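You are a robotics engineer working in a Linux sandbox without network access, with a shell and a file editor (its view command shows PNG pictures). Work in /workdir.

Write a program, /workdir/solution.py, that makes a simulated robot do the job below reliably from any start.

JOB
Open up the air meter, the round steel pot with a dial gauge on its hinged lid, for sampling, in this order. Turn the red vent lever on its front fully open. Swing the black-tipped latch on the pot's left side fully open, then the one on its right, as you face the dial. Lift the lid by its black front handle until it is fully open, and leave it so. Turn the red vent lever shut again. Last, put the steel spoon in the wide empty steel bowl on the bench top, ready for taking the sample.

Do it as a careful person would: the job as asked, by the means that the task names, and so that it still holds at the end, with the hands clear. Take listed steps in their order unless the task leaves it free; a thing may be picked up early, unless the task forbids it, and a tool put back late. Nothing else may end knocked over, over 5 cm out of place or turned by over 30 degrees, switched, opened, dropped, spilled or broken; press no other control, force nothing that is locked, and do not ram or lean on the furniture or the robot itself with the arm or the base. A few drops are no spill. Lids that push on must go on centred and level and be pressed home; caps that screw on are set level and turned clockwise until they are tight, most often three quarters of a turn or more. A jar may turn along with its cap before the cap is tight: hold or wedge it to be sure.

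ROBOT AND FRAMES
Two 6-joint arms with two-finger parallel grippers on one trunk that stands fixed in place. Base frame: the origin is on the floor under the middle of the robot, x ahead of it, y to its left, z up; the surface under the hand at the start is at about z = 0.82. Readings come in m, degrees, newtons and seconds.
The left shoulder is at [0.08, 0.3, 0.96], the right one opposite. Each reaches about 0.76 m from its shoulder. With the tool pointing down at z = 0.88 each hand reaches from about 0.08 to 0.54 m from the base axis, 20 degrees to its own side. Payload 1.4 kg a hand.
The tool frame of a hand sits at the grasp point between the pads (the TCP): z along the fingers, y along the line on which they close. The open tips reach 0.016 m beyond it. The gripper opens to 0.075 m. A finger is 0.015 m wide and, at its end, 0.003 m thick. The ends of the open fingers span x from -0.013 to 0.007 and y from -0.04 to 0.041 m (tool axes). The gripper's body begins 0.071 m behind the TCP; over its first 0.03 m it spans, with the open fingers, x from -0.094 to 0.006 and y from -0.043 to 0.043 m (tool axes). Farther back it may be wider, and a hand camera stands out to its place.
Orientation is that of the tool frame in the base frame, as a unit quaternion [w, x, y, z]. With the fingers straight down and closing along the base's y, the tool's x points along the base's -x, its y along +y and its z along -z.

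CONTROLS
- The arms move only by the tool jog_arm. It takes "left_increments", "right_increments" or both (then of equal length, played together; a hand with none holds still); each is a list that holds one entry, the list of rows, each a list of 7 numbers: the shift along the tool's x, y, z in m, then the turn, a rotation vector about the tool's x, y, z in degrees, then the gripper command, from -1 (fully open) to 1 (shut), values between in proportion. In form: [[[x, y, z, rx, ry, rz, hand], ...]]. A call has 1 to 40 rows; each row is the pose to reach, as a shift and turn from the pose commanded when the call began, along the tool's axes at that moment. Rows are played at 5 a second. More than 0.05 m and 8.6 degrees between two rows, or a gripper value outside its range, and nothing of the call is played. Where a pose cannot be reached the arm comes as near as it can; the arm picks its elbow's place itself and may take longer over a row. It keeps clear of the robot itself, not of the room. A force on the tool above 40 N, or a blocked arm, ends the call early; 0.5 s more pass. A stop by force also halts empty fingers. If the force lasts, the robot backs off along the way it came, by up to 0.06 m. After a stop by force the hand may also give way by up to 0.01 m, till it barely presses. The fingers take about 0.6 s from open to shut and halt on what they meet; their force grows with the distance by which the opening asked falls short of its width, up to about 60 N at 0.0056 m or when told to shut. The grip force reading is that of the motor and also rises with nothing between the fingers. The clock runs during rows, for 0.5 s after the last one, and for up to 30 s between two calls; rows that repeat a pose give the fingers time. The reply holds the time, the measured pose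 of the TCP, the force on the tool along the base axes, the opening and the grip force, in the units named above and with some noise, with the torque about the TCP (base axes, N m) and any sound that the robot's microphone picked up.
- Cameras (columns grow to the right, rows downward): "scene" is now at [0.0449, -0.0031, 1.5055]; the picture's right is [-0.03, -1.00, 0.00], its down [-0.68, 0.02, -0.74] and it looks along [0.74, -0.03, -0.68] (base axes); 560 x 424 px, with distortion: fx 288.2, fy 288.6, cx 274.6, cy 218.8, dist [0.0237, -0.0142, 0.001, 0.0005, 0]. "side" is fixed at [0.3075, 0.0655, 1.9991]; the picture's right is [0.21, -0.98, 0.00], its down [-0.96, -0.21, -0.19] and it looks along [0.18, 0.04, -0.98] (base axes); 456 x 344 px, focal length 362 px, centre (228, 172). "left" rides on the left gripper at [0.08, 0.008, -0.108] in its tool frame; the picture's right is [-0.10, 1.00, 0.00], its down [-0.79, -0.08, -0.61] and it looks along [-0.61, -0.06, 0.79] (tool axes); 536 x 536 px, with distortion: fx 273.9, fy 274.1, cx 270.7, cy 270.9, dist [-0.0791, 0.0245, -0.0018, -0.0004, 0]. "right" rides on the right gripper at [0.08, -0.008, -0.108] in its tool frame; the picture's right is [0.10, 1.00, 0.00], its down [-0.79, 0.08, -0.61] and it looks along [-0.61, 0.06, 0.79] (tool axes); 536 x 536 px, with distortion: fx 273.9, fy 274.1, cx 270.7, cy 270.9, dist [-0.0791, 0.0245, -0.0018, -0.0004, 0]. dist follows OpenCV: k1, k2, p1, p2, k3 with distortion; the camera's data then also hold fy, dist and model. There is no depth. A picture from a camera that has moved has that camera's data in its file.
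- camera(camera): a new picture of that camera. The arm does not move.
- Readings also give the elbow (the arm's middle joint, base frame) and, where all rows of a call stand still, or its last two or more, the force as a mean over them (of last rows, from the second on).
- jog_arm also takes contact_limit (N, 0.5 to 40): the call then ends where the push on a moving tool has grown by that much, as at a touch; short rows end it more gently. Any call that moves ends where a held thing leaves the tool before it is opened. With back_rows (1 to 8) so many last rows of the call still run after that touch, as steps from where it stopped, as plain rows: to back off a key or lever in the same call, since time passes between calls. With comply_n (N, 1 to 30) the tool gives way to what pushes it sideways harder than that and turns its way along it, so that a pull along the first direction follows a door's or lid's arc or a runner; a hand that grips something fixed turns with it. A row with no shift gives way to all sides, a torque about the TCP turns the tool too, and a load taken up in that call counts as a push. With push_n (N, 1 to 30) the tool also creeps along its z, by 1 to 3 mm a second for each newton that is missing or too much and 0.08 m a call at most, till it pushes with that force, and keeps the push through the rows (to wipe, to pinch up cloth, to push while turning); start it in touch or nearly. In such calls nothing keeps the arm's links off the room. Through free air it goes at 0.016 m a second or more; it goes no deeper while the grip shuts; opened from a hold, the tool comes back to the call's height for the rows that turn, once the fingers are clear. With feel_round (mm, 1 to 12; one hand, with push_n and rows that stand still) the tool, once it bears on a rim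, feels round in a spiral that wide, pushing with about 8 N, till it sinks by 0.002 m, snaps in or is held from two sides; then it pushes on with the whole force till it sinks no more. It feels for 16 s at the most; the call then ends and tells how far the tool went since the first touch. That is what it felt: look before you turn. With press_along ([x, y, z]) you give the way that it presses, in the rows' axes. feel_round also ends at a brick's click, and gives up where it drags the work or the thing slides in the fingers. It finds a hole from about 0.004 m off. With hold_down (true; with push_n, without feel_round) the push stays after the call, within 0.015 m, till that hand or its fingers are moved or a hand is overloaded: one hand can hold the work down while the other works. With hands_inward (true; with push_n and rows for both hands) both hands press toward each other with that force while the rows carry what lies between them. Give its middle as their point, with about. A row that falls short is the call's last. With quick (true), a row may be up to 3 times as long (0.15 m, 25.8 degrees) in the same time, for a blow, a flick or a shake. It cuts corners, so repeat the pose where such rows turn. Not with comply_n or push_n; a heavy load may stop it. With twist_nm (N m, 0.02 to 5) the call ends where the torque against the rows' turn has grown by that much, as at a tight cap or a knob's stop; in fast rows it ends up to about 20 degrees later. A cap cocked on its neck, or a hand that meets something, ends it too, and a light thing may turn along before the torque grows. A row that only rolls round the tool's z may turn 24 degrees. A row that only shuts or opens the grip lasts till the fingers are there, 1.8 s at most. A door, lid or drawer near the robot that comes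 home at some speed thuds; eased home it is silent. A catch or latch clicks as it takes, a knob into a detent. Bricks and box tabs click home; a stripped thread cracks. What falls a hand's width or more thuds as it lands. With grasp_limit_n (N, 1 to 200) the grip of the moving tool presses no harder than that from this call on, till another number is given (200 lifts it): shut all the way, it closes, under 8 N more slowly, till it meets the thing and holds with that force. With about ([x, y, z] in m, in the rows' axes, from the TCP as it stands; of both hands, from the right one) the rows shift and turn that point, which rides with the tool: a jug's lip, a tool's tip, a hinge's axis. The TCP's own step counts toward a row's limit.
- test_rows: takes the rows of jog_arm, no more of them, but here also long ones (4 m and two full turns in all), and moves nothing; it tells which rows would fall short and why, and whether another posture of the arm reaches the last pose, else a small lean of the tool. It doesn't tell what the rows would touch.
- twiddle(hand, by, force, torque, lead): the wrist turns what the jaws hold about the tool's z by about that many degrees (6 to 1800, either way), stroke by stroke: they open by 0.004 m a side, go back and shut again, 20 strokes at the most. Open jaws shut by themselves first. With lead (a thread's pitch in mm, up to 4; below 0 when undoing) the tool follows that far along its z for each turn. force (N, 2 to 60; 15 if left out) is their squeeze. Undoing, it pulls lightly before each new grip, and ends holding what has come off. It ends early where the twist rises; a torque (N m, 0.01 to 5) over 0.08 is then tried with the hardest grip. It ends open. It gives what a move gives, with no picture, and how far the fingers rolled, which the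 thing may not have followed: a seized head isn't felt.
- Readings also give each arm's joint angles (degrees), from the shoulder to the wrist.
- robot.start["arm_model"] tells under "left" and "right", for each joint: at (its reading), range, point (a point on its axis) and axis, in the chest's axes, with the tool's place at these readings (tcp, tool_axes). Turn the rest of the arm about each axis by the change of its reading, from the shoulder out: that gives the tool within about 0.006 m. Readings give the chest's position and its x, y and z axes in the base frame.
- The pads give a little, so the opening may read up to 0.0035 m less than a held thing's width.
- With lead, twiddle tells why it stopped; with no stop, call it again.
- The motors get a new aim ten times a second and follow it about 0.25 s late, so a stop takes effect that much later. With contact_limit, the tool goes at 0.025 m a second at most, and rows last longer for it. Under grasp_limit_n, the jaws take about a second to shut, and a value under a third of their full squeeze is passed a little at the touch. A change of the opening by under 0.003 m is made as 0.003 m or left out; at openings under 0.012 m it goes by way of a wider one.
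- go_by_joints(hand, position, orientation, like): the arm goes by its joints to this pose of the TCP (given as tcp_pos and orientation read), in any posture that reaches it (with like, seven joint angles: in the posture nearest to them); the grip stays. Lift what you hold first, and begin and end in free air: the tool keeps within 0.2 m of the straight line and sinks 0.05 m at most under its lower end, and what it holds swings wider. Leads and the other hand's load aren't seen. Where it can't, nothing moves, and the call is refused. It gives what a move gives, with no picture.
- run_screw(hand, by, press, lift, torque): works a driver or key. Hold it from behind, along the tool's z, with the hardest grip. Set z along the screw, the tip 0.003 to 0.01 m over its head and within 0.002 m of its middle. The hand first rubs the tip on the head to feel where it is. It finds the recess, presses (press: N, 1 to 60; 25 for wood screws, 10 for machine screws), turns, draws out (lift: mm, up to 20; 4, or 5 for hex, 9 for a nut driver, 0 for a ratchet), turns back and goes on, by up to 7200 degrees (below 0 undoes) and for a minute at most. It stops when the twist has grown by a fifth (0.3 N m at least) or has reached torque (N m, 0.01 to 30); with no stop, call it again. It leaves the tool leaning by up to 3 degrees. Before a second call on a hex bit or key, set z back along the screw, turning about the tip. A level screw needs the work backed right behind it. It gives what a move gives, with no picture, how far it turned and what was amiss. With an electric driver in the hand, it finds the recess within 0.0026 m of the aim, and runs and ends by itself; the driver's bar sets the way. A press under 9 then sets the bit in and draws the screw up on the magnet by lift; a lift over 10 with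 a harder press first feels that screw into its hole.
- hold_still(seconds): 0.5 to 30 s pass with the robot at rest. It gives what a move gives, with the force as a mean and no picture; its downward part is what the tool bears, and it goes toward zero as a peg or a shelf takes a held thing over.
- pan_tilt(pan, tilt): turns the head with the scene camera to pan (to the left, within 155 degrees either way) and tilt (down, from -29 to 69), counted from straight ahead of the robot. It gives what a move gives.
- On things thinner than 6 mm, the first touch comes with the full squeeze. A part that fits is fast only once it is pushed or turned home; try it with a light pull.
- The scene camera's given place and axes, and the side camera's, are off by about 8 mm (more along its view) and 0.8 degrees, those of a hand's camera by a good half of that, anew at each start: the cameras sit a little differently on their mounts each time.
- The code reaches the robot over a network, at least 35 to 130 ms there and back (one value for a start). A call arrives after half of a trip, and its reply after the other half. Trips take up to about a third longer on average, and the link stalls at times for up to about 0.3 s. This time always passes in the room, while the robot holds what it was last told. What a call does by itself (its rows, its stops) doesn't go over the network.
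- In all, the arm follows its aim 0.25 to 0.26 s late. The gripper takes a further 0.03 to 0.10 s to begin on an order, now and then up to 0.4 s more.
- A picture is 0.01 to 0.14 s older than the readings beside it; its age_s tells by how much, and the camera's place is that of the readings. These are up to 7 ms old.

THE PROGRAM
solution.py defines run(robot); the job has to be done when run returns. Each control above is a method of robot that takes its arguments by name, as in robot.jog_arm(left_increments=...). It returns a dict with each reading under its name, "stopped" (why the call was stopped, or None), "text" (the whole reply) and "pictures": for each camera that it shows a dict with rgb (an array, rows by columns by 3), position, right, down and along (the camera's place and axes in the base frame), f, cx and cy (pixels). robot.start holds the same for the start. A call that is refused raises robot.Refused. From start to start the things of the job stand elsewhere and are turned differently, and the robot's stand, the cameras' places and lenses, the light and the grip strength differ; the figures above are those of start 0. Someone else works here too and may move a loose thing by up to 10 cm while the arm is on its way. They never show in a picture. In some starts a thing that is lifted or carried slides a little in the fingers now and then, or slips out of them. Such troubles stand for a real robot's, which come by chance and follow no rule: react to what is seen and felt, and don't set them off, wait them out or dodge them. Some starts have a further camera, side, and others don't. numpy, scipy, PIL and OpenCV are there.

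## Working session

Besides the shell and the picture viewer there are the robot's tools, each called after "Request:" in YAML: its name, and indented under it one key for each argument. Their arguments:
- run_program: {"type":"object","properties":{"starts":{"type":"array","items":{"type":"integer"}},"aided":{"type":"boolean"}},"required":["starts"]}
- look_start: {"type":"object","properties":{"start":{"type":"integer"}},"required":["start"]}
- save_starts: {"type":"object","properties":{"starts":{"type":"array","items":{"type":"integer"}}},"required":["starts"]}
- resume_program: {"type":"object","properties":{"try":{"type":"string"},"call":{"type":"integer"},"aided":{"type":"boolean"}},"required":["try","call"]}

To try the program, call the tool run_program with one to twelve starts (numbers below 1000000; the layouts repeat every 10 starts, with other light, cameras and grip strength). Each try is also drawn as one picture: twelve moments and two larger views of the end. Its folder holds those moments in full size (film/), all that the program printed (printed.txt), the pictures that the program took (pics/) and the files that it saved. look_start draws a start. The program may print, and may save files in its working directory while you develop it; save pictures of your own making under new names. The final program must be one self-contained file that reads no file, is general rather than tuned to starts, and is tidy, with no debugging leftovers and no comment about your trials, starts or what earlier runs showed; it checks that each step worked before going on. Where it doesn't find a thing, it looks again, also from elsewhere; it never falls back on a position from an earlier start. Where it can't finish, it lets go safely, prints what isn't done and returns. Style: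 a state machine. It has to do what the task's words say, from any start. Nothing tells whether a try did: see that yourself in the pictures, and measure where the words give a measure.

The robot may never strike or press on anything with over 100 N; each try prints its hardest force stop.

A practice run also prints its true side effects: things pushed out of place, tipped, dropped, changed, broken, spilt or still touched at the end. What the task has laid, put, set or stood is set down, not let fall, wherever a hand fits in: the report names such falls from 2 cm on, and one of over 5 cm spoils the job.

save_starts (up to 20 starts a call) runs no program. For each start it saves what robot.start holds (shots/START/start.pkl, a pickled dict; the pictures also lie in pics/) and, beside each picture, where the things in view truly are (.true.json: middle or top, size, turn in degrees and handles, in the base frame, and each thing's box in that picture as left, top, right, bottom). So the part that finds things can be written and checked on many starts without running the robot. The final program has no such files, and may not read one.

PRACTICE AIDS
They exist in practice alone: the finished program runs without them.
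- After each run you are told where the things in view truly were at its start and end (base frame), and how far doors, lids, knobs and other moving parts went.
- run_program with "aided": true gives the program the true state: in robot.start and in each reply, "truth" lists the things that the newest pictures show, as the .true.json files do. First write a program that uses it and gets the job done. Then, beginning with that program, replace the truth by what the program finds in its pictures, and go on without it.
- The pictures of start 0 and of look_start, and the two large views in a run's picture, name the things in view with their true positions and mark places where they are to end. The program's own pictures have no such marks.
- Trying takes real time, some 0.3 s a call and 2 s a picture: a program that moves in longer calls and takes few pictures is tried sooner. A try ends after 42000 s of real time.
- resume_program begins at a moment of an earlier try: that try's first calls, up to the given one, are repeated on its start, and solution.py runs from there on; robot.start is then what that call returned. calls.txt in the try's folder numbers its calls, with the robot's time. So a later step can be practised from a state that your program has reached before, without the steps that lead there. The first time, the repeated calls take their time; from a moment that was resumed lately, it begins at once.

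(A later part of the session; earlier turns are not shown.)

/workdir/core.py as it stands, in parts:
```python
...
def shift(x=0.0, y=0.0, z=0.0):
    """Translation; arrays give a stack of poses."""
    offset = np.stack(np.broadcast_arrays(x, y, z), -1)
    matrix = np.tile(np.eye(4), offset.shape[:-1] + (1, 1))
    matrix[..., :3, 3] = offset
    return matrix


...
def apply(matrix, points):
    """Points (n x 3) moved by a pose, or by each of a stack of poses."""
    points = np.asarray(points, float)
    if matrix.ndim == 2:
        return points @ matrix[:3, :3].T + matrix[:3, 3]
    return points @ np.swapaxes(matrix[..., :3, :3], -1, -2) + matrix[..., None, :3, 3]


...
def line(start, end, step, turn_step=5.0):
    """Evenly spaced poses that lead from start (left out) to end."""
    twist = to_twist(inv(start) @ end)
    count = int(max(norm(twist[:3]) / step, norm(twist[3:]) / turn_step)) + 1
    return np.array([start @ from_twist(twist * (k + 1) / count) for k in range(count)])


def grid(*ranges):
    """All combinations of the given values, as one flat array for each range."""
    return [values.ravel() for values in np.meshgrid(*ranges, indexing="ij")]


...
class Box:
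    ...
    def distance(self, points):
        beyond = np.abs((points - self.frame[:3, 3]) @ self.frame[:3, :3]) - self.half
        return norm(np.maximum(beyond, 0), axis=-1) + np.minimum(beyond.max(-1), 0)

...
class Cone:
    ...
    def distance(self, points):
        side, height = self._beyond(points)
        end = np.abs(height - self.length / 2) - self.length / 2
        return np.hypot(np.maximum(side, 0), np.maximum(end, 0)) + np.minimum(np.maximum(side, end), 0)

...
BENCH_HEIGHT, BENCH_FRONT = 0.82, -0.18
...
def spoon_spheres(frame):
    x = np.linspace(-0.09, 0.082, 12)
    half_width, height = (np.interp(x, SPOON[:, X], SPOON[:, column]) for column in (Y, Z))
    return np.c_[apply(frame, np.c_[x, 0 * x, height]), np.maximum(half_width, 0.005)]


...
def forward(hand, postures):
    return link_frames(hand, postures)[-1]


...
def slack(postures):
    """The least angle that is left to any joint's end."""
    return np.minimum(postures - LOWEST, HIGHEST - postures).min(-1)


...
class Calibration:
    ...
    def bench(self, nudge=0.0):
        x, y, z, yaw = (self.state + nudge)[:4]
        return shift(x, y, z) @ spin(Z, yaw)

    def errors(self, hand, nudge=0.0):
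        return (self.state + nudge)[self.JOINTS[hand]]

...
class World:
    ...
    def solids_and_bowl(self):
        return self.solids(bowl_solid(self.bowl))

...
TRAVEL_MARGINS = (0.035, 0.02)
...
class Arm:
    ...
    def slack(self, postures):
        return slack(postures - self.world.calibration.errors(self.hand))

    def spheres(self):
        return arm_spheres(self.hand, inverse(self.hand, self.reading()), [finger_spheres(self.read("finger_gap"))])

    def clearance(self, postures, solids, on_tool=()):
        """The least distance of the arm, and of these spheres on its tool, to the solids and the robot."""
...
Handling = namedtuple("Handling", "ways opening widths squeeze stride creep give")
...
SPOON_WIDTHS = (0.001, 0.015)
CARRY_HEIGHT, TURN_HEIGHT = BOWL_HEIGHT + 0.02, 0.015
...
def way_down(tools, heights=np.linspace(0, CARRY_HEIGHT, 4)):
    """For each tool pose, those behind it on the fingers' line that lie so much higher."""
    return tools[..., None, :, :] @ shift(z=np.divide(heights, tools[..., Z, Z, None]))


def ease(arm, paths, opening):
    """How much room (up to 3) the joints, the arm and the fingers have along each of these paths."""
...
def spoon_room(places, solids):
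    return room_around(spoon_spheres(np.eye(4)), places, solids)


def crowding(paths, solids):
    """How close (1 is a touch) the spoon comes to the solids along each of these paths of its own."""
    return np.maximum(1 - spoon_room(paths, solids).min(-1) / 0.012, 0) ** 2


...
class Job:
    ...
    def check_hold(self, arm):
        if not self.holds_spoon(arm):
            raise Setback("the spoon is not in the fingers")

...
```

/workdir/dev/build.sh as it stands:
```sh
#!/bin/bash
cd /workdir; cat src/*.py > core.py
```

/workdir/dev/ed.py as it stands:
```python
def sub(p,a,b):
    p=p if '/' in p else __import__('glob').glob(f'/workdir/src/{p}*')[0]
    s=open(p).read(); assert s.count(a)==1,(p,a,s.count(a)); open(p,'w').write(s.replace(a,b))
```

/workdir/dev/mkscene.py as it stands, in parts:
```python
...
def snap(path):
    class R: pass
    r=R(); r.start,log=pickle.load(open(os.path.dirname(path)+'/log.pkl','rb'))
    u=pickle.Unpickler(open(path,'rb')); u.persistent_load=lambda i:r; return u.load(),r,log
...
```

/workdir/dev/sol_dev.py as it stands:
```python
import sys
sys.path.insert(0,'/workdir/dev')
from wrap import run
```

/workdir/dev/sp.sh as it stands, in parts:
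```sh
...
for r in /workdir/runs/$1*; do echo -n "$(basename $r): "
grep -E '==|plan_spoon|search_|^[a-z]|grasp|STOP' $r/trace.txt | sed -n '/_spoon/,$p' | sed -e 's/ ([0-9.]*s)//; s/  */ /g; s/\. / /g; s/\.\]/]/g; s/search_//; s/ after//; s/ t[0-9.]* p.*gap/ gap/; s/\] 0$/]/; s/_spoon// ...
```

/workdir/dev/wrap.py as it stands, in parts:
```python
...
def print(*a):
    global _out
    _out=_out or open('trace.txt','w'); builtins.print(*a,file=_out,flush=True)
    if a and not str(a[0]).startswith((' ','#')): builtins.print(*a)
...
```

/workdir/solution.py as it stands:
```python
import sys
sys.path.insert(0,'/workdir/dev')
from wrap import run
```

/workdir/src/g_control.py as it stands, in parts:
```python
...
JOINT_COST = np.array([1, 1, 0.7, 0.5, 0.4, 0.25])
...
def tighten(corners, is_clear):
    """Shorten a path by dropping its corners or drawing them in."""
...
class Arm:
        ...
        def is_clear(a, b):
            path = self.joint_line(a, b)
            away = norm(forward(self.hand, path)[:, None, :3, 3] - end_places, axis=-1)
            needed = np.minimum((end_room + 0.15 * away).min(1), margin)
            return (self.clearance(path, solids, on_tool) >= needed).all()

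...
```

View /workdir/runs/018_start39/film.png

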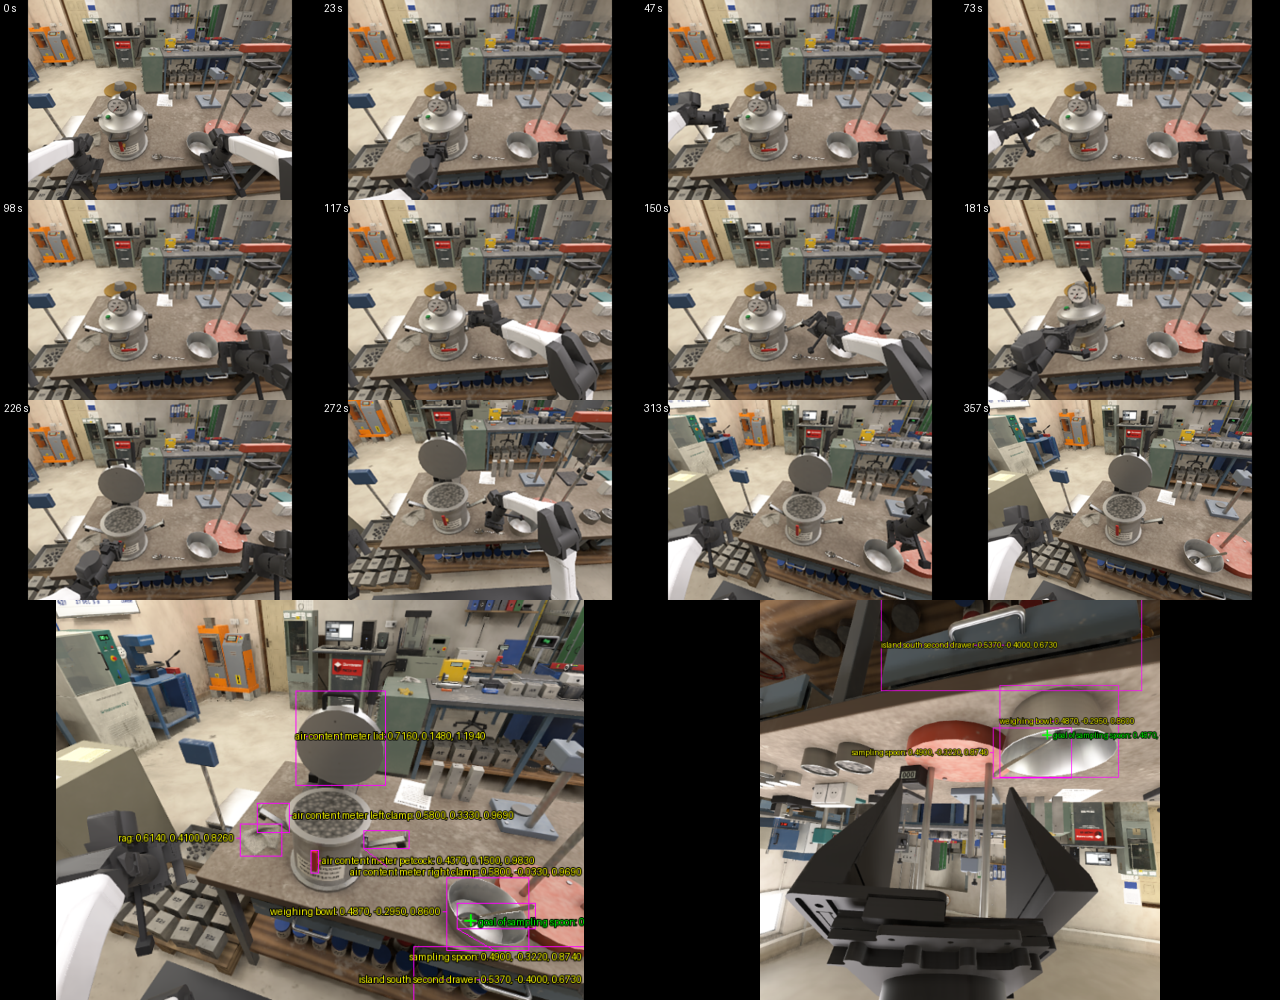

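```bash
cd /workdir && cat src/a_geometry.py | sed -n '1,90p' && sed -n 1,25p dev/t_grip.py
```

```text
"""Open the air meter for sampling, then lay the spoon in the steel bowl.

Places are given in the bench frame: its origin lies on the bench top under the middle of the pot,
x points away from a person who faces the dial, y to that person's left, z up. Poses are 4 x 4
matrices, lengths are in metres and angles in degrees.
"""
import itertools
from collections import namedtuple

import cv2
import numpy as np
from numpy.linalg import inv, norm
from scipy.spatial.transform import Rotation

X, Y, Z = range(3)


class Setback(Exception):
    """A step did not work, and may be tried again."""


# ---------------------------------------------------------------- geometry

def unit(v):
    v = np.asarray(v, float)
    return v / np.maximum(norm(v, axis=-1, keepdims=True), 1e-12)


def pose(position=(0, 0, 0), axes=np.eye(3)):
    matrix = np.eye(4)
    matrix[:3, :3], matrix[:3, 3] = axes, position
    return matrix


def shift(x=0.0, y=0.0, z=0.0):
    """Translation; arrays give a stack of poses."""
    offset = np.stack(np.broadcast_arrays(x, y, z), -1)
    matrix = np.tile(np.eye(4), offset.shape[:-1] + (1, 1))
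    matrix[..., :3, 3] = offset
    return matrix


def spin(axis, angle):
    """Rotation about a coordinate axis; an array gives a stack of poses."""
    angle = np.radians(angle)
    i, j = (axis + 1) % 3, (axis + 2) % 3
    matrix = np.tile(np.eye(4), np.shape(angle) + (1, 1))
    matrix[..., i, i] = matrix[..., j, j] = np.cos(angle)
    matrix[..., j, i] = np.sin(angle)
    matrix[..., i, j] = -np.sin(angle)
    return matrix


def from_twist(twist):
    """Pose from a shift and a rotation vector."""
    return pose(twist[:3], Rotation.from_rotvec(twist[3:], degrees=True).as_matrix())


def to_twist(matrix):
    turn = Rotation.from_matrix(matrix[..., :3, :3]).as_rotvec(degrees=True)
    return np.concatenate([matrix[..., :3, 3], turn], -1)


def apply(matrix, points):
    """Points (n x 3) moved by a pose, or by each of a stack of poses."""
    points = np.asarray(points, float)
    if matrix.ndim == 2:
        return points @ matrix[:3, :3].T + matrix[:3, 3]
    return points @ np.swapaxes(matrix[..., :3, :3], -1, -2) + matrix[..., None, :3, 3]


def aim(yaw, pitch, roll=0.0):
    """Tool attitude: fingers toward yaw and pitched down; at roll 0 the camera hangs below."""
    return spin(Z, yaw) @ spin(Y, 90 + np.asarray(pitch)) @ spin(Z, roll)


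def line(start, end, step, turn_step=5.0):
    """Evenly spaced poses that lead from start (left out) to end."""
    twist = to_twist(inv(start) @ end)
    count = int(max(norm(twist[:3]) / step, norm(twist[3:]) / turn_step)) + 1
    return np.array([start @ from_twist(twist * (k + 1) / count) for k in range(count)])


def grid(*ranges):
    """All combinations of the given values, as one flat array for each range."""
    return [values.ravel() for values in np.meshgrid(*ranges, indexing="ij")]


from fake import *
def setup(s):
    r=Fake(s); job=Job(r); T=truth_of(s); B=T['bench']; w=job.world; w.calibration.state[:4]=(*B[:3,3],to_twist(B)[5]); B=inv(B)
    for a in job.arms: a.fold_up(); a.mount=a.mount._replace(score=1)
    w.angles=dict(zip(HINGES,(0,60,60,80)))
    for a in job.arms: job.working=a; job.park()
    sp=T['sampling spoon']; w.spoon=B@shift(*sp['centre'][:2],.82)@spin(Z,sp['yaw']); w.bowl=apply(B,[*T['weighing bowl']['centre'][:2],.82]); return job
def gname(g):
    z=-g[:3,2]; p=g[:3,3]+z*(0.008-g[2,3])/z[2]
    return 's%.0f lean%.0f tilt%.0f f%d'%(p[0]*1000,np.degrees(np.arctan2(-z[1],z[2])),np.degrees(np.arcsin(z[0])),g[0,0]>0)
def tell(job,turns=0):
    w=job.world; t=time.time()
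    try: m,arm,g,pl=plan_spoon(job.arms,turns<4)
    except Setback as e: return 'NONE'
    o=f"{m:.1f} {arm.hand[0]} {gname(g)} take {taking_merit(arm,w.spoon,g[None])[0]:.1f} {arm.postures(w.spoon@g).round()} {time.time()-t:.0f}s"
    if pl is None:
        tool,m=best_release(arm,g); R=tool@inv(g); return o+f" | {m:.1f} slope {np.degrees(np.arcsin(-R[2,0])):.0f} roll {np.degrees(np.arctan2(R[2,1],R[2,2])):.0f} h {R[2,3]*1000:.0f} {arm.postures(tool).round()}"
    o+=f" TURN {to_twist(inv(w.spoon)@pl)[5]:.0f} to {pl[:2,3]} {arm.postures(pl@g).round()}\n     "; w.spoon=pl; return o+tell(job,turns+1)
if __name__=='__main__':
    for s in map(int,sys.argv[1:]): print(s,tell(setup(s)))
```

```bash
cd /workdir && PYTHONPATH=dev python - <<'E'
from ed import sub
sub('c_','''BENCH_HEIGHT, BENCH_FRONT = 0.82, -0.18
''','''BENCH_HEIGHT, BENCH_FRONT = 0.82, -0.18
SAFE_LINE = BENCH_FRONT + 0.085  # a thing that is carried behind this line would fall on the bench, not past it
''')
sub('d_','''    return (distance(solids, apply(frames, spheres[:, :3])) - spheres[:, 3]).min(-1)
''','''    return (distance(solids, apply(frames, spheres[:, :3])) - spheres[:, 3]).min(-1)


def overhang(spheres, frames):
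    """How far in front of the safe line the middle is of spheres that ride on each of these frames."""
    return np.maximum(SAFE_LINE - np.average(apply(frames, spheres[:, :3])[..., X], -1, spheres[:, 3]), 0)
''')
sub('g_','''TRAVEL_MARGINS = (0.035, 0.02)
''','''''')
sub('g_','''    def route(self, goal, margin):
        """Postures that lead to the goal and, but near their ends, keep this far from everything known."""
''','''    def load_overhang(self, postures):
        tools = inv(self.world.calibration.bench()) @ forward(self.hand, postures)
        return max((overhang(spheres, tools).max() for spheres in self.load), default=0.0)

    def route(self, goal, margin, leeway):
        """Postures that lead to the goal and, but near their ends, keep the margin from everything known.

        They swing a load toward the bench's edge by the leeway at most.
        """
''')
sub('g_','''        end_room = self.clearance(ends, solids, on_tool) - 0.003
''','''        end_room = self.clearance(ends, solids, on_tool) - 0.003
        most_overhang = self.load_overhang(ends) + leeway
''')
sub('g_','''            return (self.clearance(path, solids, on_tool) >= needed).all()
''','''            return self.load_overhang(path) <= most_overhang and (self.clearance(path, solids, on_tool) >= needed).all()
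''')
sub('g_','''        for margin in TRAVEL_MARGINS:
            postures = self.route(goal, margin)
''','''        for margin, leeway in ((0.035, 0.005), (0.022, 0.015), (0.018, np.inf)):
            postures = self.route(goal, margin, leeway)
''')
sub('i_','''def best_release(arm, grip):''','''def best_lift(arm, grip):
    """The pose to which a tool with this grip best lifts the spoon: with room, and away from the bench's edge."""
    tool, steps = arm.world.spoon @ grip, np.r_[0:0.13:0.02, -0.12:-0.01:0.02]
    lifts = (shift(*grid(steps, steps)) @ way_down(tool)[-1] - tool)[:, :3, 3]
    paths = shift(*np.multiply.outer(lifts.T, np.linspace(0.2, 1, 5))) @ tool
    merit = (ease(arm, paths, SPOON_WIDTHS[1]) - 3 * crowding(paths @ inv(grip), arm.world.solids_and_bowl())
             - overhang(spoon_spheres(inv(grip)), paths[:, -1]) / 0.04 - norm(lifts, axis=1) / 0.1)
    return paths[merit.argmax(), -1]


def best_release(arm, grip):''')
sub('j_','''        self.check_hold(arm)
        return self.lay_spoon if place is None else self.turn_spoon
''','''        self.check_hold(arm)
        arm.way_out = [best_lift(arm, grip)]
        return self.lay_spoon if place is None else self.turn_spoon
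''')
E
dev/build.sh; cd dev; cat > t_edge.py <<'E'
from mkscene import *
core.print=lambda *a:None
for run in sorted(sum([glob.glob(f'../runs/{a}*') for a in sys.argv[1:]],[])):
    for p in sorted(glob.glob(run+'/snap_lay*')):
        job,r,log=snap(p); w=job.world; _,arm,grip,_=job.plan
        rel,m=best_release(arm,grip); top=best_lift(arm,grip); t=time.time()
        arm.command=forward(arm.hand,arm.postures(top)-w.calibration.errors(arm.hand)); arm.trim=np.zeros(3)
        for k,a in enumerate(((0.035, 0.005), (0.022, 0.015), (0.018, np.inf))):
            q=arm.route(arm.postures(shift(z=CARRY_HEIGHT)@rel),*a)
            if q is not None: break
        S=inv(w.calibration.bench())@forward(arm.hand,q)@inv(grip)
        f=lambda T:((T@shift(.02,0,.01))[...,:3,3]*1000).round().astype(int)
        L=line(w.spoon@grip,top,.01); sol=w.solids_and_bowl()
        print(run[-2:],'lift',f(w.spoon),'old',f(way_down(w.spoon@grip)[-1]@inv(grip))[:2],'new',f(top@inv(grip))[:2],'room %.0f/%.0f sp%.0f'%(arm.clearance(arm.postures(L),sol).min()*1e3,spoon_room(L@inv(grip),sol).min()*1e3,arm.slack(arm.postures(L)).min()),'route',k,len(q),'minx',f(S)[:,0].min(),'maxz',f(S)[:,2].max(),'%.1fs'%(time.time()-t))
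E
python t_edge.py 018 019
```

```text
30 lift [ -38 -260   10] old [ -71 -259] new [ -51 -259] room 48/38 sp15 route 0 12 minx -47 maxz 147 0.1s
30 lift [ -61 -270   10] old [ -95 -266] new [ -55 -266] room 59/28 sp20 route 0 11 minx -50 maxz 147 0.1s
31 lift [ -46 -219   10] old [ -91 -234] new [ -71 -194] room 18/35 sp21 route 0 10 minx -90 maxz 148 0.1s
32 lift [ -35 -195   10] old [ -86 -205] new [ -46 -205] room 33/12 sp51 route 2 20 minx -116 maxz 155 2.7s
33 lift [ -93 -174   10] old [-145 -151] new [-105 -151] room 18/39 sp18 route 0 12 minx -97 maxz 168 0.1s
33 lift [-120 -165   10] old [-169 -136] new [-109 -156] room 35/52 sp21 route 0 11 minx -99 maxz 170 0.1s
34 lift [ -94 -259   10] old [-158 -221] new [-118 -261] room 14/41 sp22 route 0 12 minx -109 maxz 176 0.1s
35 lift [-143 -203   10] old [-143 -203] new [-103 -243] room 24/35 sp11 route 0 9 minx -95 maxz 164 0.0s
36 lift [-130 -207   10] old [-136 -232] new [ -96 -272] room 26/11 sp15 route 0 13 minx -84 maxz 226 0.1s
37 lift [ -55 -256   10] old [ -88 -258] new [ -68 -258] room 32/49 sp28 route 0 10 minx -95 maxz 146 0.1s
38 lift [-107 -255   10] old [-126 -245] new [-106 -265] room 25/24 sp19 route 0 14 minx -100 maxz 233 0.1s
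39 lift [-123 -216   10] old [-127 -241] new [-107 -221] room 16/21 sp9 route 0 26 minx -103 maxz 147 0.0s
39 lift [-136 -233   10] old [-187 -253] new [ -87 -213] room 21/22 sp44 route 0 9 minx -96 maxz 157 0.1s
33 lift [ -88 -176   10] old [-144 -166] new [-124 -146] room 10/40 sp17 route 0 13 minx -110 maxz 210 0.1s
34 lift [ -96 -261   10] old [-158 -222] new [-118 -262] room 15/41 sp22 route 0 12 minx -109 maxz 175 0.1s
43 lift [ -85 -214   10] old [-128 -178] new [-108 -178] room 33/57 sp14 route 0 10 minx -98 maxz 169 0.1s
```

```bash
cd /workdir && PYTHONPATH=dev python - <<'E'
from ed import sub
sub('i_','''    lifts = (shift(*grid(steps, steps)) @ way_down(tool)[-1] - tool)[:, :3, 3]
''','''    x, y = grid(steps, steps)
    lifts = (shift(x, y) @ way_down(tool)[-1] - tool)[:, :3, 3]
''')
sub('i_',''' - norm(lifts, axis=1) / 0.1)''',''' - np.hypot(x, y) / 0.15)''')
E
dev/build.sh; cd dev; python t_edge.py 012 014 018 019
```

```text
t0 lift [ -39 -263   10] old [ -73 -261] new [ -73 -261] room 53/35 sp16 route 0 11 minx -66 maxz 147 0.1s
t3 lift [ -88 -218   10] old [-133 -184] new [ -93 -164] room 25/42 sp11 route 0 25 minx -343 maxz 156 0.5s
t3 lift [ -92 -212   10] old [-137 -178] new [ -97 -158] room 27/41 sp15 route 0 25 minx -345 maxz 155 0.5s
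t3 lift [ -89 -209   10] old [-132 -172] new [ -92 -152] room 25/30 sp15 route 0 25 minx -343 maxz 155 0.5s
t3 lift [ -94 -205   10] old [-139 -171] new [ -99 -151] room 26/37 sp19 route 0 25 minx -345 maxz 154 0.5s
t3 lift [ -98 -203   10] old [-144 -169] new [-104 -149] room 28/40 sp21 route 0 11 minx -103 maxz 173 0.2s
t4 lift [ -96 -263   10] old [-159 -224] new [-139 -224] room 18/38 sp30 route 0 13 minx -129 maxz 205 0.1s
t6 lift [-128 -213   10] old [-134 -238] new [-114 -258] room 31/20 sp19 route 0 20 minx -101 maxz 240 0.2s
23 lift [ -93 -181   10] old [-145 -159] new [-105 -139] room 17/35 sp20 route 0 12 minx -96 maxz 169 0.1s
28 lift [ -39 -263   10] old [-128 -246] new [ -88 -266] room 23/20 sp61 route 0 15 minx -99 maxz 212 0.2s
29 lift [-123 -213   10] old [-126 -238] new [-106 -218] room 16/22 sp8 route 0 26 minx -102 maxz 147 0.0s
30 lift [ -38 -260   10] old [ -71 -259] new [ -71 -259] room 50/36 sp15 route 0 12 minx -66 maxz 147 0.1s
30 lift [ -61 -270   10] old [ -95 -266] new [ -95 -266] room 69/27 sp21 route 0 11 minx -86 maxz 147 0.1s
31 lift [ -46 -219   10] old [ -91 -234] new [ -91 -234] room 15/23 sp25 route 0 8 minx -90 maxz 146 0.1s
32 lift [ -35 -195   10] old [ -86 -205] new [ -86 -205] room 38/23 sp53 route 0 38 minx -97 maxz 170 0.4s
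33 lift [ -93 -174   10] old [-145 -151] new [-105 -151] room 18/39 sp18 route 0 12 minx -97 maxz 168 0.1s
33 lift [-120 -165   10] old [-169 -136] new [-109 -156] room 35/52 sp21 route 0 11 minx -99 maxz 170 0.1s
34 lift [ -94 -259   10] old [-158 -221] new [-138 -241] room 16/38 sp30 route 0 11 minx -127 maxz 183 0.1s
35 lift [-143 -203   10] old [-143 -203] new [-103 -243] room 24/35 sp11 route 0 9 minx -95 maxz 164 0.0s
36 lift [-130 -207   10] old [-136 -232] new [ -96 -272] room 26/11 sp15 route 0 13 minx -84 maxz 226 0.1s
37 lift [ -55 -256   10] old [ -88 -258] new [ -88 -258] room 36/57 sp30 route 0 10 minx -95 maxz 146 0.1s
38 lift [-107 -255   10] old [-126 -245] new [-106 -245] room 25/36 sp18 route 0 28 minx -101 maxz 253 0.3s
39 lift [-123 -216   10] old [-127 -241] new [-107 -221] room 16/21 sp9 route 0 26 minx -103 maxz 147 0.0s
39 lift [-136 -233   10] old [-187 -253] new [ -87 -213] room 21/22 sp44 route 0 9 minx -96 maxz 157 0.1s
33 lift [ -88 -176   10] old [-144 -166] new [-124 -146] room 10/40 sp17 route 0 13 minx -110 maxz 210 0.1s
34 lift [ -96 -261   10] old [-158 -222] new [-138 -222] room 16/36 sp30 route 0 11 minx -127 maxz 195 0.1s
43 lift [ -85 -214   10] old [-128 -178] new [-108 -158] room 31/47 sp15 route 0 11 minx -98 maxz 170 0.1s
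```

```bash
cd /workdir/dev && python fake.py 2>&1 | sed 's/ [0-9.]*s//g' | cut -c1-150; cd ..; cp src/g_control.py tmp/g_before.py; PYTHONPATH=dev python - <<'E'
from ed import sub
sub('g_','''    """Corners of a clear path between two postures, from random trees grown at both ends; or None."""
    if is_clear(start, goal):
        return [start, goal]
    random, trees = np.random.default_rng(0), ([[start]], [[goal]])
''','''    """Corners of a clear path between two postures, or None: a small detour, else random trees from both ends."""
    random, trees = np.random.default_rng(0), ([[start]], [[goal]])
    for spread in np.linspace(0, 15, 80):
        corner = start + (goal - start) * random.uniform(0.1, 0.9) + random.normal(0, spread, 6) / JOINT_COST
        if (spread == 0 or slack(corner) > 4) and is_clear(start, corner) and is_clear(corner, goal):
            return tighten([start, corner, goal], is_clear)
''')
E
dev/build.sh; cd dev; python fake.py 2>&1 | sed 's/ [0-9.]*s//g'| cut -c1-150; python t_edge.py 014 018 019 | awk '{print $1,$(NF-7),$(NF-6),$(NF-5),$(NF-3),$(NF-1),$NF}' | tr '\n' ';'
```

```text
.05 ven l 27 65 | .05 lef l 193 61 | .05 lef l 46 55 | .05 rig r 192 69 | .05 rig r 44 57 | .05 lid l 74 121 | .05 ven l 21 73
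.15 ven l 27 69 | .15 lef l 213 65 | .15 lef l 46 57 | .15 rig r 192 70 | .15 rig r 44 57 | .15 lid l 98 128 | .15 ven l 16 74
.2 ven l 27 61 | .2 lef l 178 80 | .2 lef l 46 57 | .2 rig r 192 71 | .2 rig r 52 56 | .2 lid l 134 142 | .2 ven l 11 74
45 ven l 20 70 | 45 lef l 178 73 | 45 lef l 46 57 | 45 rig l 113 79 | 45 rig l 30 57 | 45 lid l 110 119 | 45 ven l 21 73
-45 ven r 20 69 | -45 lef r 112 70 | -45 lef r 32 57 | -45 rig r 179 76 | -45 rig r 44 57 | -45 lid r 111 111 | -45 ven r 15 69
-.1 ven r 20 66 | -.1 lef l 193 76 | -.1 lef l 46 57 | -.1 rig r 170 72 | -.1 rig r 44 56 | -.1 lid r 169 106 | -.1 ven l 20 100
.3 ven l 27 56 | .3 lef l 178 76 | .3 lef l 46 56 | .3 rig r 84 76 | .3 rig r 32 56 | .3 lid l 132 132 | .3 ven l 16 72
0 ven l 20 68 | 0 lef l 193 62 | 0 lef l 46 57 | 0 rig r 192 70 | 0 rig r 44 57 | 0 lid l 76 124 | 0 ven l 15 73
.05 ven l 27 64 | .05 lef l 193 69 | .05 lef l 46 56 | .05 rig r 192 70 | .05 rig r 44 57 | .05 lid l 74 115 | .05 ven l 21 72
.15 ven l 27 63 | .15 lef l 213 68 | .15 lef l 46 57 | .15 rig r 192 70 | .15 rig r 44 57 | .15 lid l 98 125 | .15 ven l 16 73
.2 ven l 27 62 | .2 lef l 178 76 | .2 lef l 46 57 | .2 rig r 192 71 | .2 rig r 52 56 | .2 lid l 134 139 | .2 ven l 11 73
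45 ven l 20 66 | 45 lef l 178 71 | 45 lef l 46 57 | 45 rig l 113 72 | 45 rig l 30 56 | 45 lid l 110 107 | 45 ven l 21 74
-45 ven r 20 79 | -45 lef r 112 67 | -45 lef r 32 56 | -45 rig r 179 73 | -45 rig r 44 57 | -45 lid r 111 118 | -45 ven r 15 64
-.1 ven r 20 76 | -.1 lef l 193 76 | -.1 lef l 46 57 | -.1 rig r 170 72 | -.1 rig r 44 57 | -.1 lid r 169 114 | -.1 ven l 20 94
.3 ven l 27 56 | .3 lef l 178 74 | .3 lef l 46 57 | .3 rig r 84 76 | .3 rig r 32 58 | .3 lid l 132 133 | .3 ven l 16 78
0 ven l 20 71 | 0 lef l 193 67 | 0 lef l 46 56 | 0 rig r 192 69 | 0 rig r 44 57 | 0 lid l 76 123 | 0 ven l 15 73
23 route 0 13 -98 198 0.2s;28 route 0 17 -91 199 0.1s;29 route 0 26 -102 147 0.0s;30 route 0 12 -66 147 0.1s;30 route 0 11 -86 147 0.1s;31 route 0 8 -90 146 0.1s;32 route 0 29 -92 180 0.7s;33 route 0 13 -105 197 0.2s;33 route 0 12 -102 188 0.2s;34 route 0 13 -125 175 0.1s;35 route 0 10 -94 166 0.1s;36 route 0 23 -90 327 0.1s;37 route 0 11 -95 146 0.1s;38 route 0 11 -101 146 0.2s;39 route 0 26 -103 147 0.0s;39 route 0 10 -96 149 0.1s;33 route 0 12 -116 179 0.1s;34 route 0 13 -125 175 0.1s;43 route 0 12 -102 178 0.2s;
```

```bash
cd /workdir && cp tmp/g_before.py src/g_control.py && dev/build.sh && cd dev && export OMP_NUM_THREADS=1 OPENBLAS_NUM_THREADS=1; (timeout 550 python t_cover.py spoon 1 40 '[3,4]' > ../tmp/c1.txt &  timeout 550 python t_cover.py bowl 2 30 '[3,4]' > ../tmp/c2.txt; wait); wc -l ../tmp/c[12].txt; echo spoon; grep NONE ../tmp/c1.txt | cut -c1-110; echo bowl; sort -k1,1n ../tmp/c2.txt | sed 's/\. */ /g; s/ \+/ /g' | awk '{print}' | grep NONE | cut -c1-110
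```

```text
  18 ../tmp/c1.txt
  24 ../tmp/c2.txt
  42 total
spoon
3 [   2. -197.] -166 [ -93. -445.] 0.705 NONE
3 [  37. -202.] 178 [ -93. -445.] 0.705 NONE
3 [  12. -255.] -169 [ -93. -445.] 0.705 NONE
3 [   7. -223.] 180 [ -93. -445.] 0.705 NONE
3 [  35. -170.] -167 [ -93. -445.] 0.705 NONE
bowl
```

```bash
cd /workdir && sed 's/\. */ /g; s/ \+/ /g' tmp/c1.txt | cut -c1-170; echo; awk '{print}' tmp/c2.txt | sed 's/ \+/ /g' | cut -d']' -f2- | cut -c6-150 | sort -t']' -k2,2n | tail -8; grep -h "search_spoon" runs/012_start3/trace.txt | cut -c15-50 | tr '\n' ';'
```

```text
3 [ 2 -197 ] -166 [ -93 -445 ] 0 705 NONE
4 [ -78 -330 ] -180 [ -45 -447 ] 0 741 2 3 l s-14 lean25 tilt36 f1 TURN 45 > 3 4 l s-14 lean25 tilt14 f1 | sl 61 ro 15 a15 sp24
3 [ -67 -119 ] 161 [ -93 -445 ] 0 705 2 0 l s-14 lean-40 tilt27 f1 | sl 49 ro 30 a16 sp30
4 [ -79 -315 ] -174 [ -45 -447 ] 0 741 2 6 l s-14 lean25 tilt27 f1 | sl 55 ro -15 a8 sp20
3 [ 37 -202 ] 178 [ -93 -445 ] 0 705 NONE
4 [ -88 -209 ] -154 [ -45 -447 ] 0 741 3 1 l s-14 lean12 tilt27 f1 | sl 55 ro -30 a7 sp20
3 [ -10 -256 ] -173 [ -93 -445 ] 0 705 1 8 l s8 lean12 tilt45 f1 TURN -15 > 3 5 l s10 lean0 tilt36 f1 TURN -45 > 4 6 l s-14 lean-12 tilt27 f1 | sl 49 ro -0 a13 sp30
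4 [ -48 -176 ] 175 [ -45 -447 ] 0 741 2 3 l s9 lean-12 tilt36 f1 TURN -75 > 3 7 l s-32 lean-12 tilt27 f1 | sl 61 ro -0 a15 sp24
3 [ 12 -255 ] -169 [ -93 -445 ] 0 705 NONE
3 [ -11 -274 ] 162 [ -93 -445 ] 0 705 2 1 l s8 lean-12 tilt45 f1 TURN -30 > 4 6 l s-14 lean-12 tilt27 f1 | sl 49 ro -0 a13 sp30
3 [ 7 -223 ] 180 [ -93 -445 ] 0 705 NONE
3 [ 35 -170 ] -167 [ -93 -445 ] 0 705 NONE
4 [ -19 -311 ] 177 [ -45 -447 ] 0 741 1 1 l s7 lean25 tilt45 f1 TURN -0 > 2 7 l s10 lean0 tilt36 f1 TURN -60 > 3 6 l s-32 lean-12 tilt27 f1 | sl 61 ro -0 a15 sp24
4 [ -73 -310 ] -160 [ -45 -447 ] 0 741 2 7 l s-14 lean25 tilt27 f1 | sl 55 ro -15 a8 sp20
3 [ -22 -227 ] 171 [ -93 -445 ] 0 705 2 4 l s8 lean0 tilt45 f1 TURN -60 > 4 4 l s-14 lean-12 tilt27 f1 | sl 49 ro -0 a13 sp30
3 [ -77 -158 ] 166 [ -93 -445 ] 0 705 3 8 l s11 lean-12 tilt27 f1 TURN -60 > 4 7 l s-14 lean-12 tilt14 f1 | sl 61 ro 0 a29 sp37
4 [ -18 -210 ] -178 [ -45 -447 ] 0 741 1 6 l s8 lean0 tilt45 f1 TURN -60 > 3 8 l s-32 lean-12 tilt27 f1 | sl 61 ro -0 a15 sp24
3 [ -57 -261 ] 173 [ -93 -445 ] 0 705 3 4 l s10 lean0 tilt36 f1 TURN -45 > 4 6 l s-14 lean-12 tilt27 f1 | sl 49 ro -0 a13 sp30

[ -33. -426.] 0.735 2.5 l s9 lean-12 tilt36 f1 TURN -75 > 3.9 l s-32 lean-12 tilt27 f1 | sl 61 ro -0 a15 sp28
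 [ -13. -420.] 0.746 2.5 l s-14 lean25 tilt27 f1 | sl 55 ro -45 a8 sp18
 [ -8. -418.] 0.748 2.3 l s-14 lean25 tilt27 f1 | sl 61 ro 0 a8 sp27
[ -1. -410.] 0.749 1.7 l s9 lean-12 tilt36 f1 TURN -75 > 3.2 l s-32 lean-12 tilt27 f1 | sl 61 ro -0 a15 sp18
 [ 3. -418.] 0.757 1.9 l s-14 lean25 tilt27 f1 | sl 61 ro 0 a8 sp21
 [ 2. -427.] 0.762 1.6 l s-14 lean25 tilt27 f1 | sl 61 ro 0 a8 sp18
 [ 11. -432.] 0.772 0.0 l s10 lean25 tilt27 f1 TURN 45 > 1.1 l s14 lean25 tilt0 f1 TURN 15 > 2.2 l s-33 lean25 tilt-14 f1 | sl 46 ro 75 a24 sp26
 [ 13. -442.] 0.780 -0.3 l s10 lean25 tilt27 f1 TURN 45 > 0.8 l s14 lean25 tilt0 f1 TURN 15 > 1.9 l s-33 lean25 tilt-14 f1 | sl 46 ro 75 a24 sp20
n 0.54 [ -41. -187.] 177 (2.5s);n 0.49 [ -47. -184.] 177 (2.8s);n 0.50 [ -43. -182.] 177 (2.7s);n 0.67 [ -81. -231.] 120 (2.6s);n 0.68 [ -78. -236.] 120 (2.7s);n_in_bowl 0.36 [-115. -430.] -32 (0.;n 0.52 [ -82. -234.] 120 (2.9s);n 0.68 [ -83. -228.] 121 (3.0s);n 0.67 [ -81. -229.] 121 (2.8s);n_in_bowl 0.35 [-121. -436.] -44 (0.;n 0.45 [ 122. -592.] 125 (2.9s);n_in_bowl 0.38 [-124. -380.] -32 (0.;n 0.25 [-106. -353.] -133 (2.9s);n_in_bowl 0.32 [ -80. -388.] -116 (0;n 0.63 [ -81. -215.] 118 (2.6s);n 0.63 [ -81. -224.] 118 (2.6s);n 0.62 [ -80. -227.] 117 (2.9s);n 0.55 [ -78. -218.] 118 (2.6s);n 0.67 [ -83. -225.] 120 (2.7s);n 0.66 [ -84. -223.] 120 (2.6s);n 0.56 [ -98. -209.] 122 (2.7s);n 0.63 [ -90. -215.] 121 (2.9s);n 0.67 [ -88. -220.] 121 (2.9s);n_in_bowl 0.59 [-128. -406.] 138 (0.;
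```

```bash
cd /workdir && dev/build.sh && cp dev/sol_dev.py solution.py
```

```text
(no output)
```

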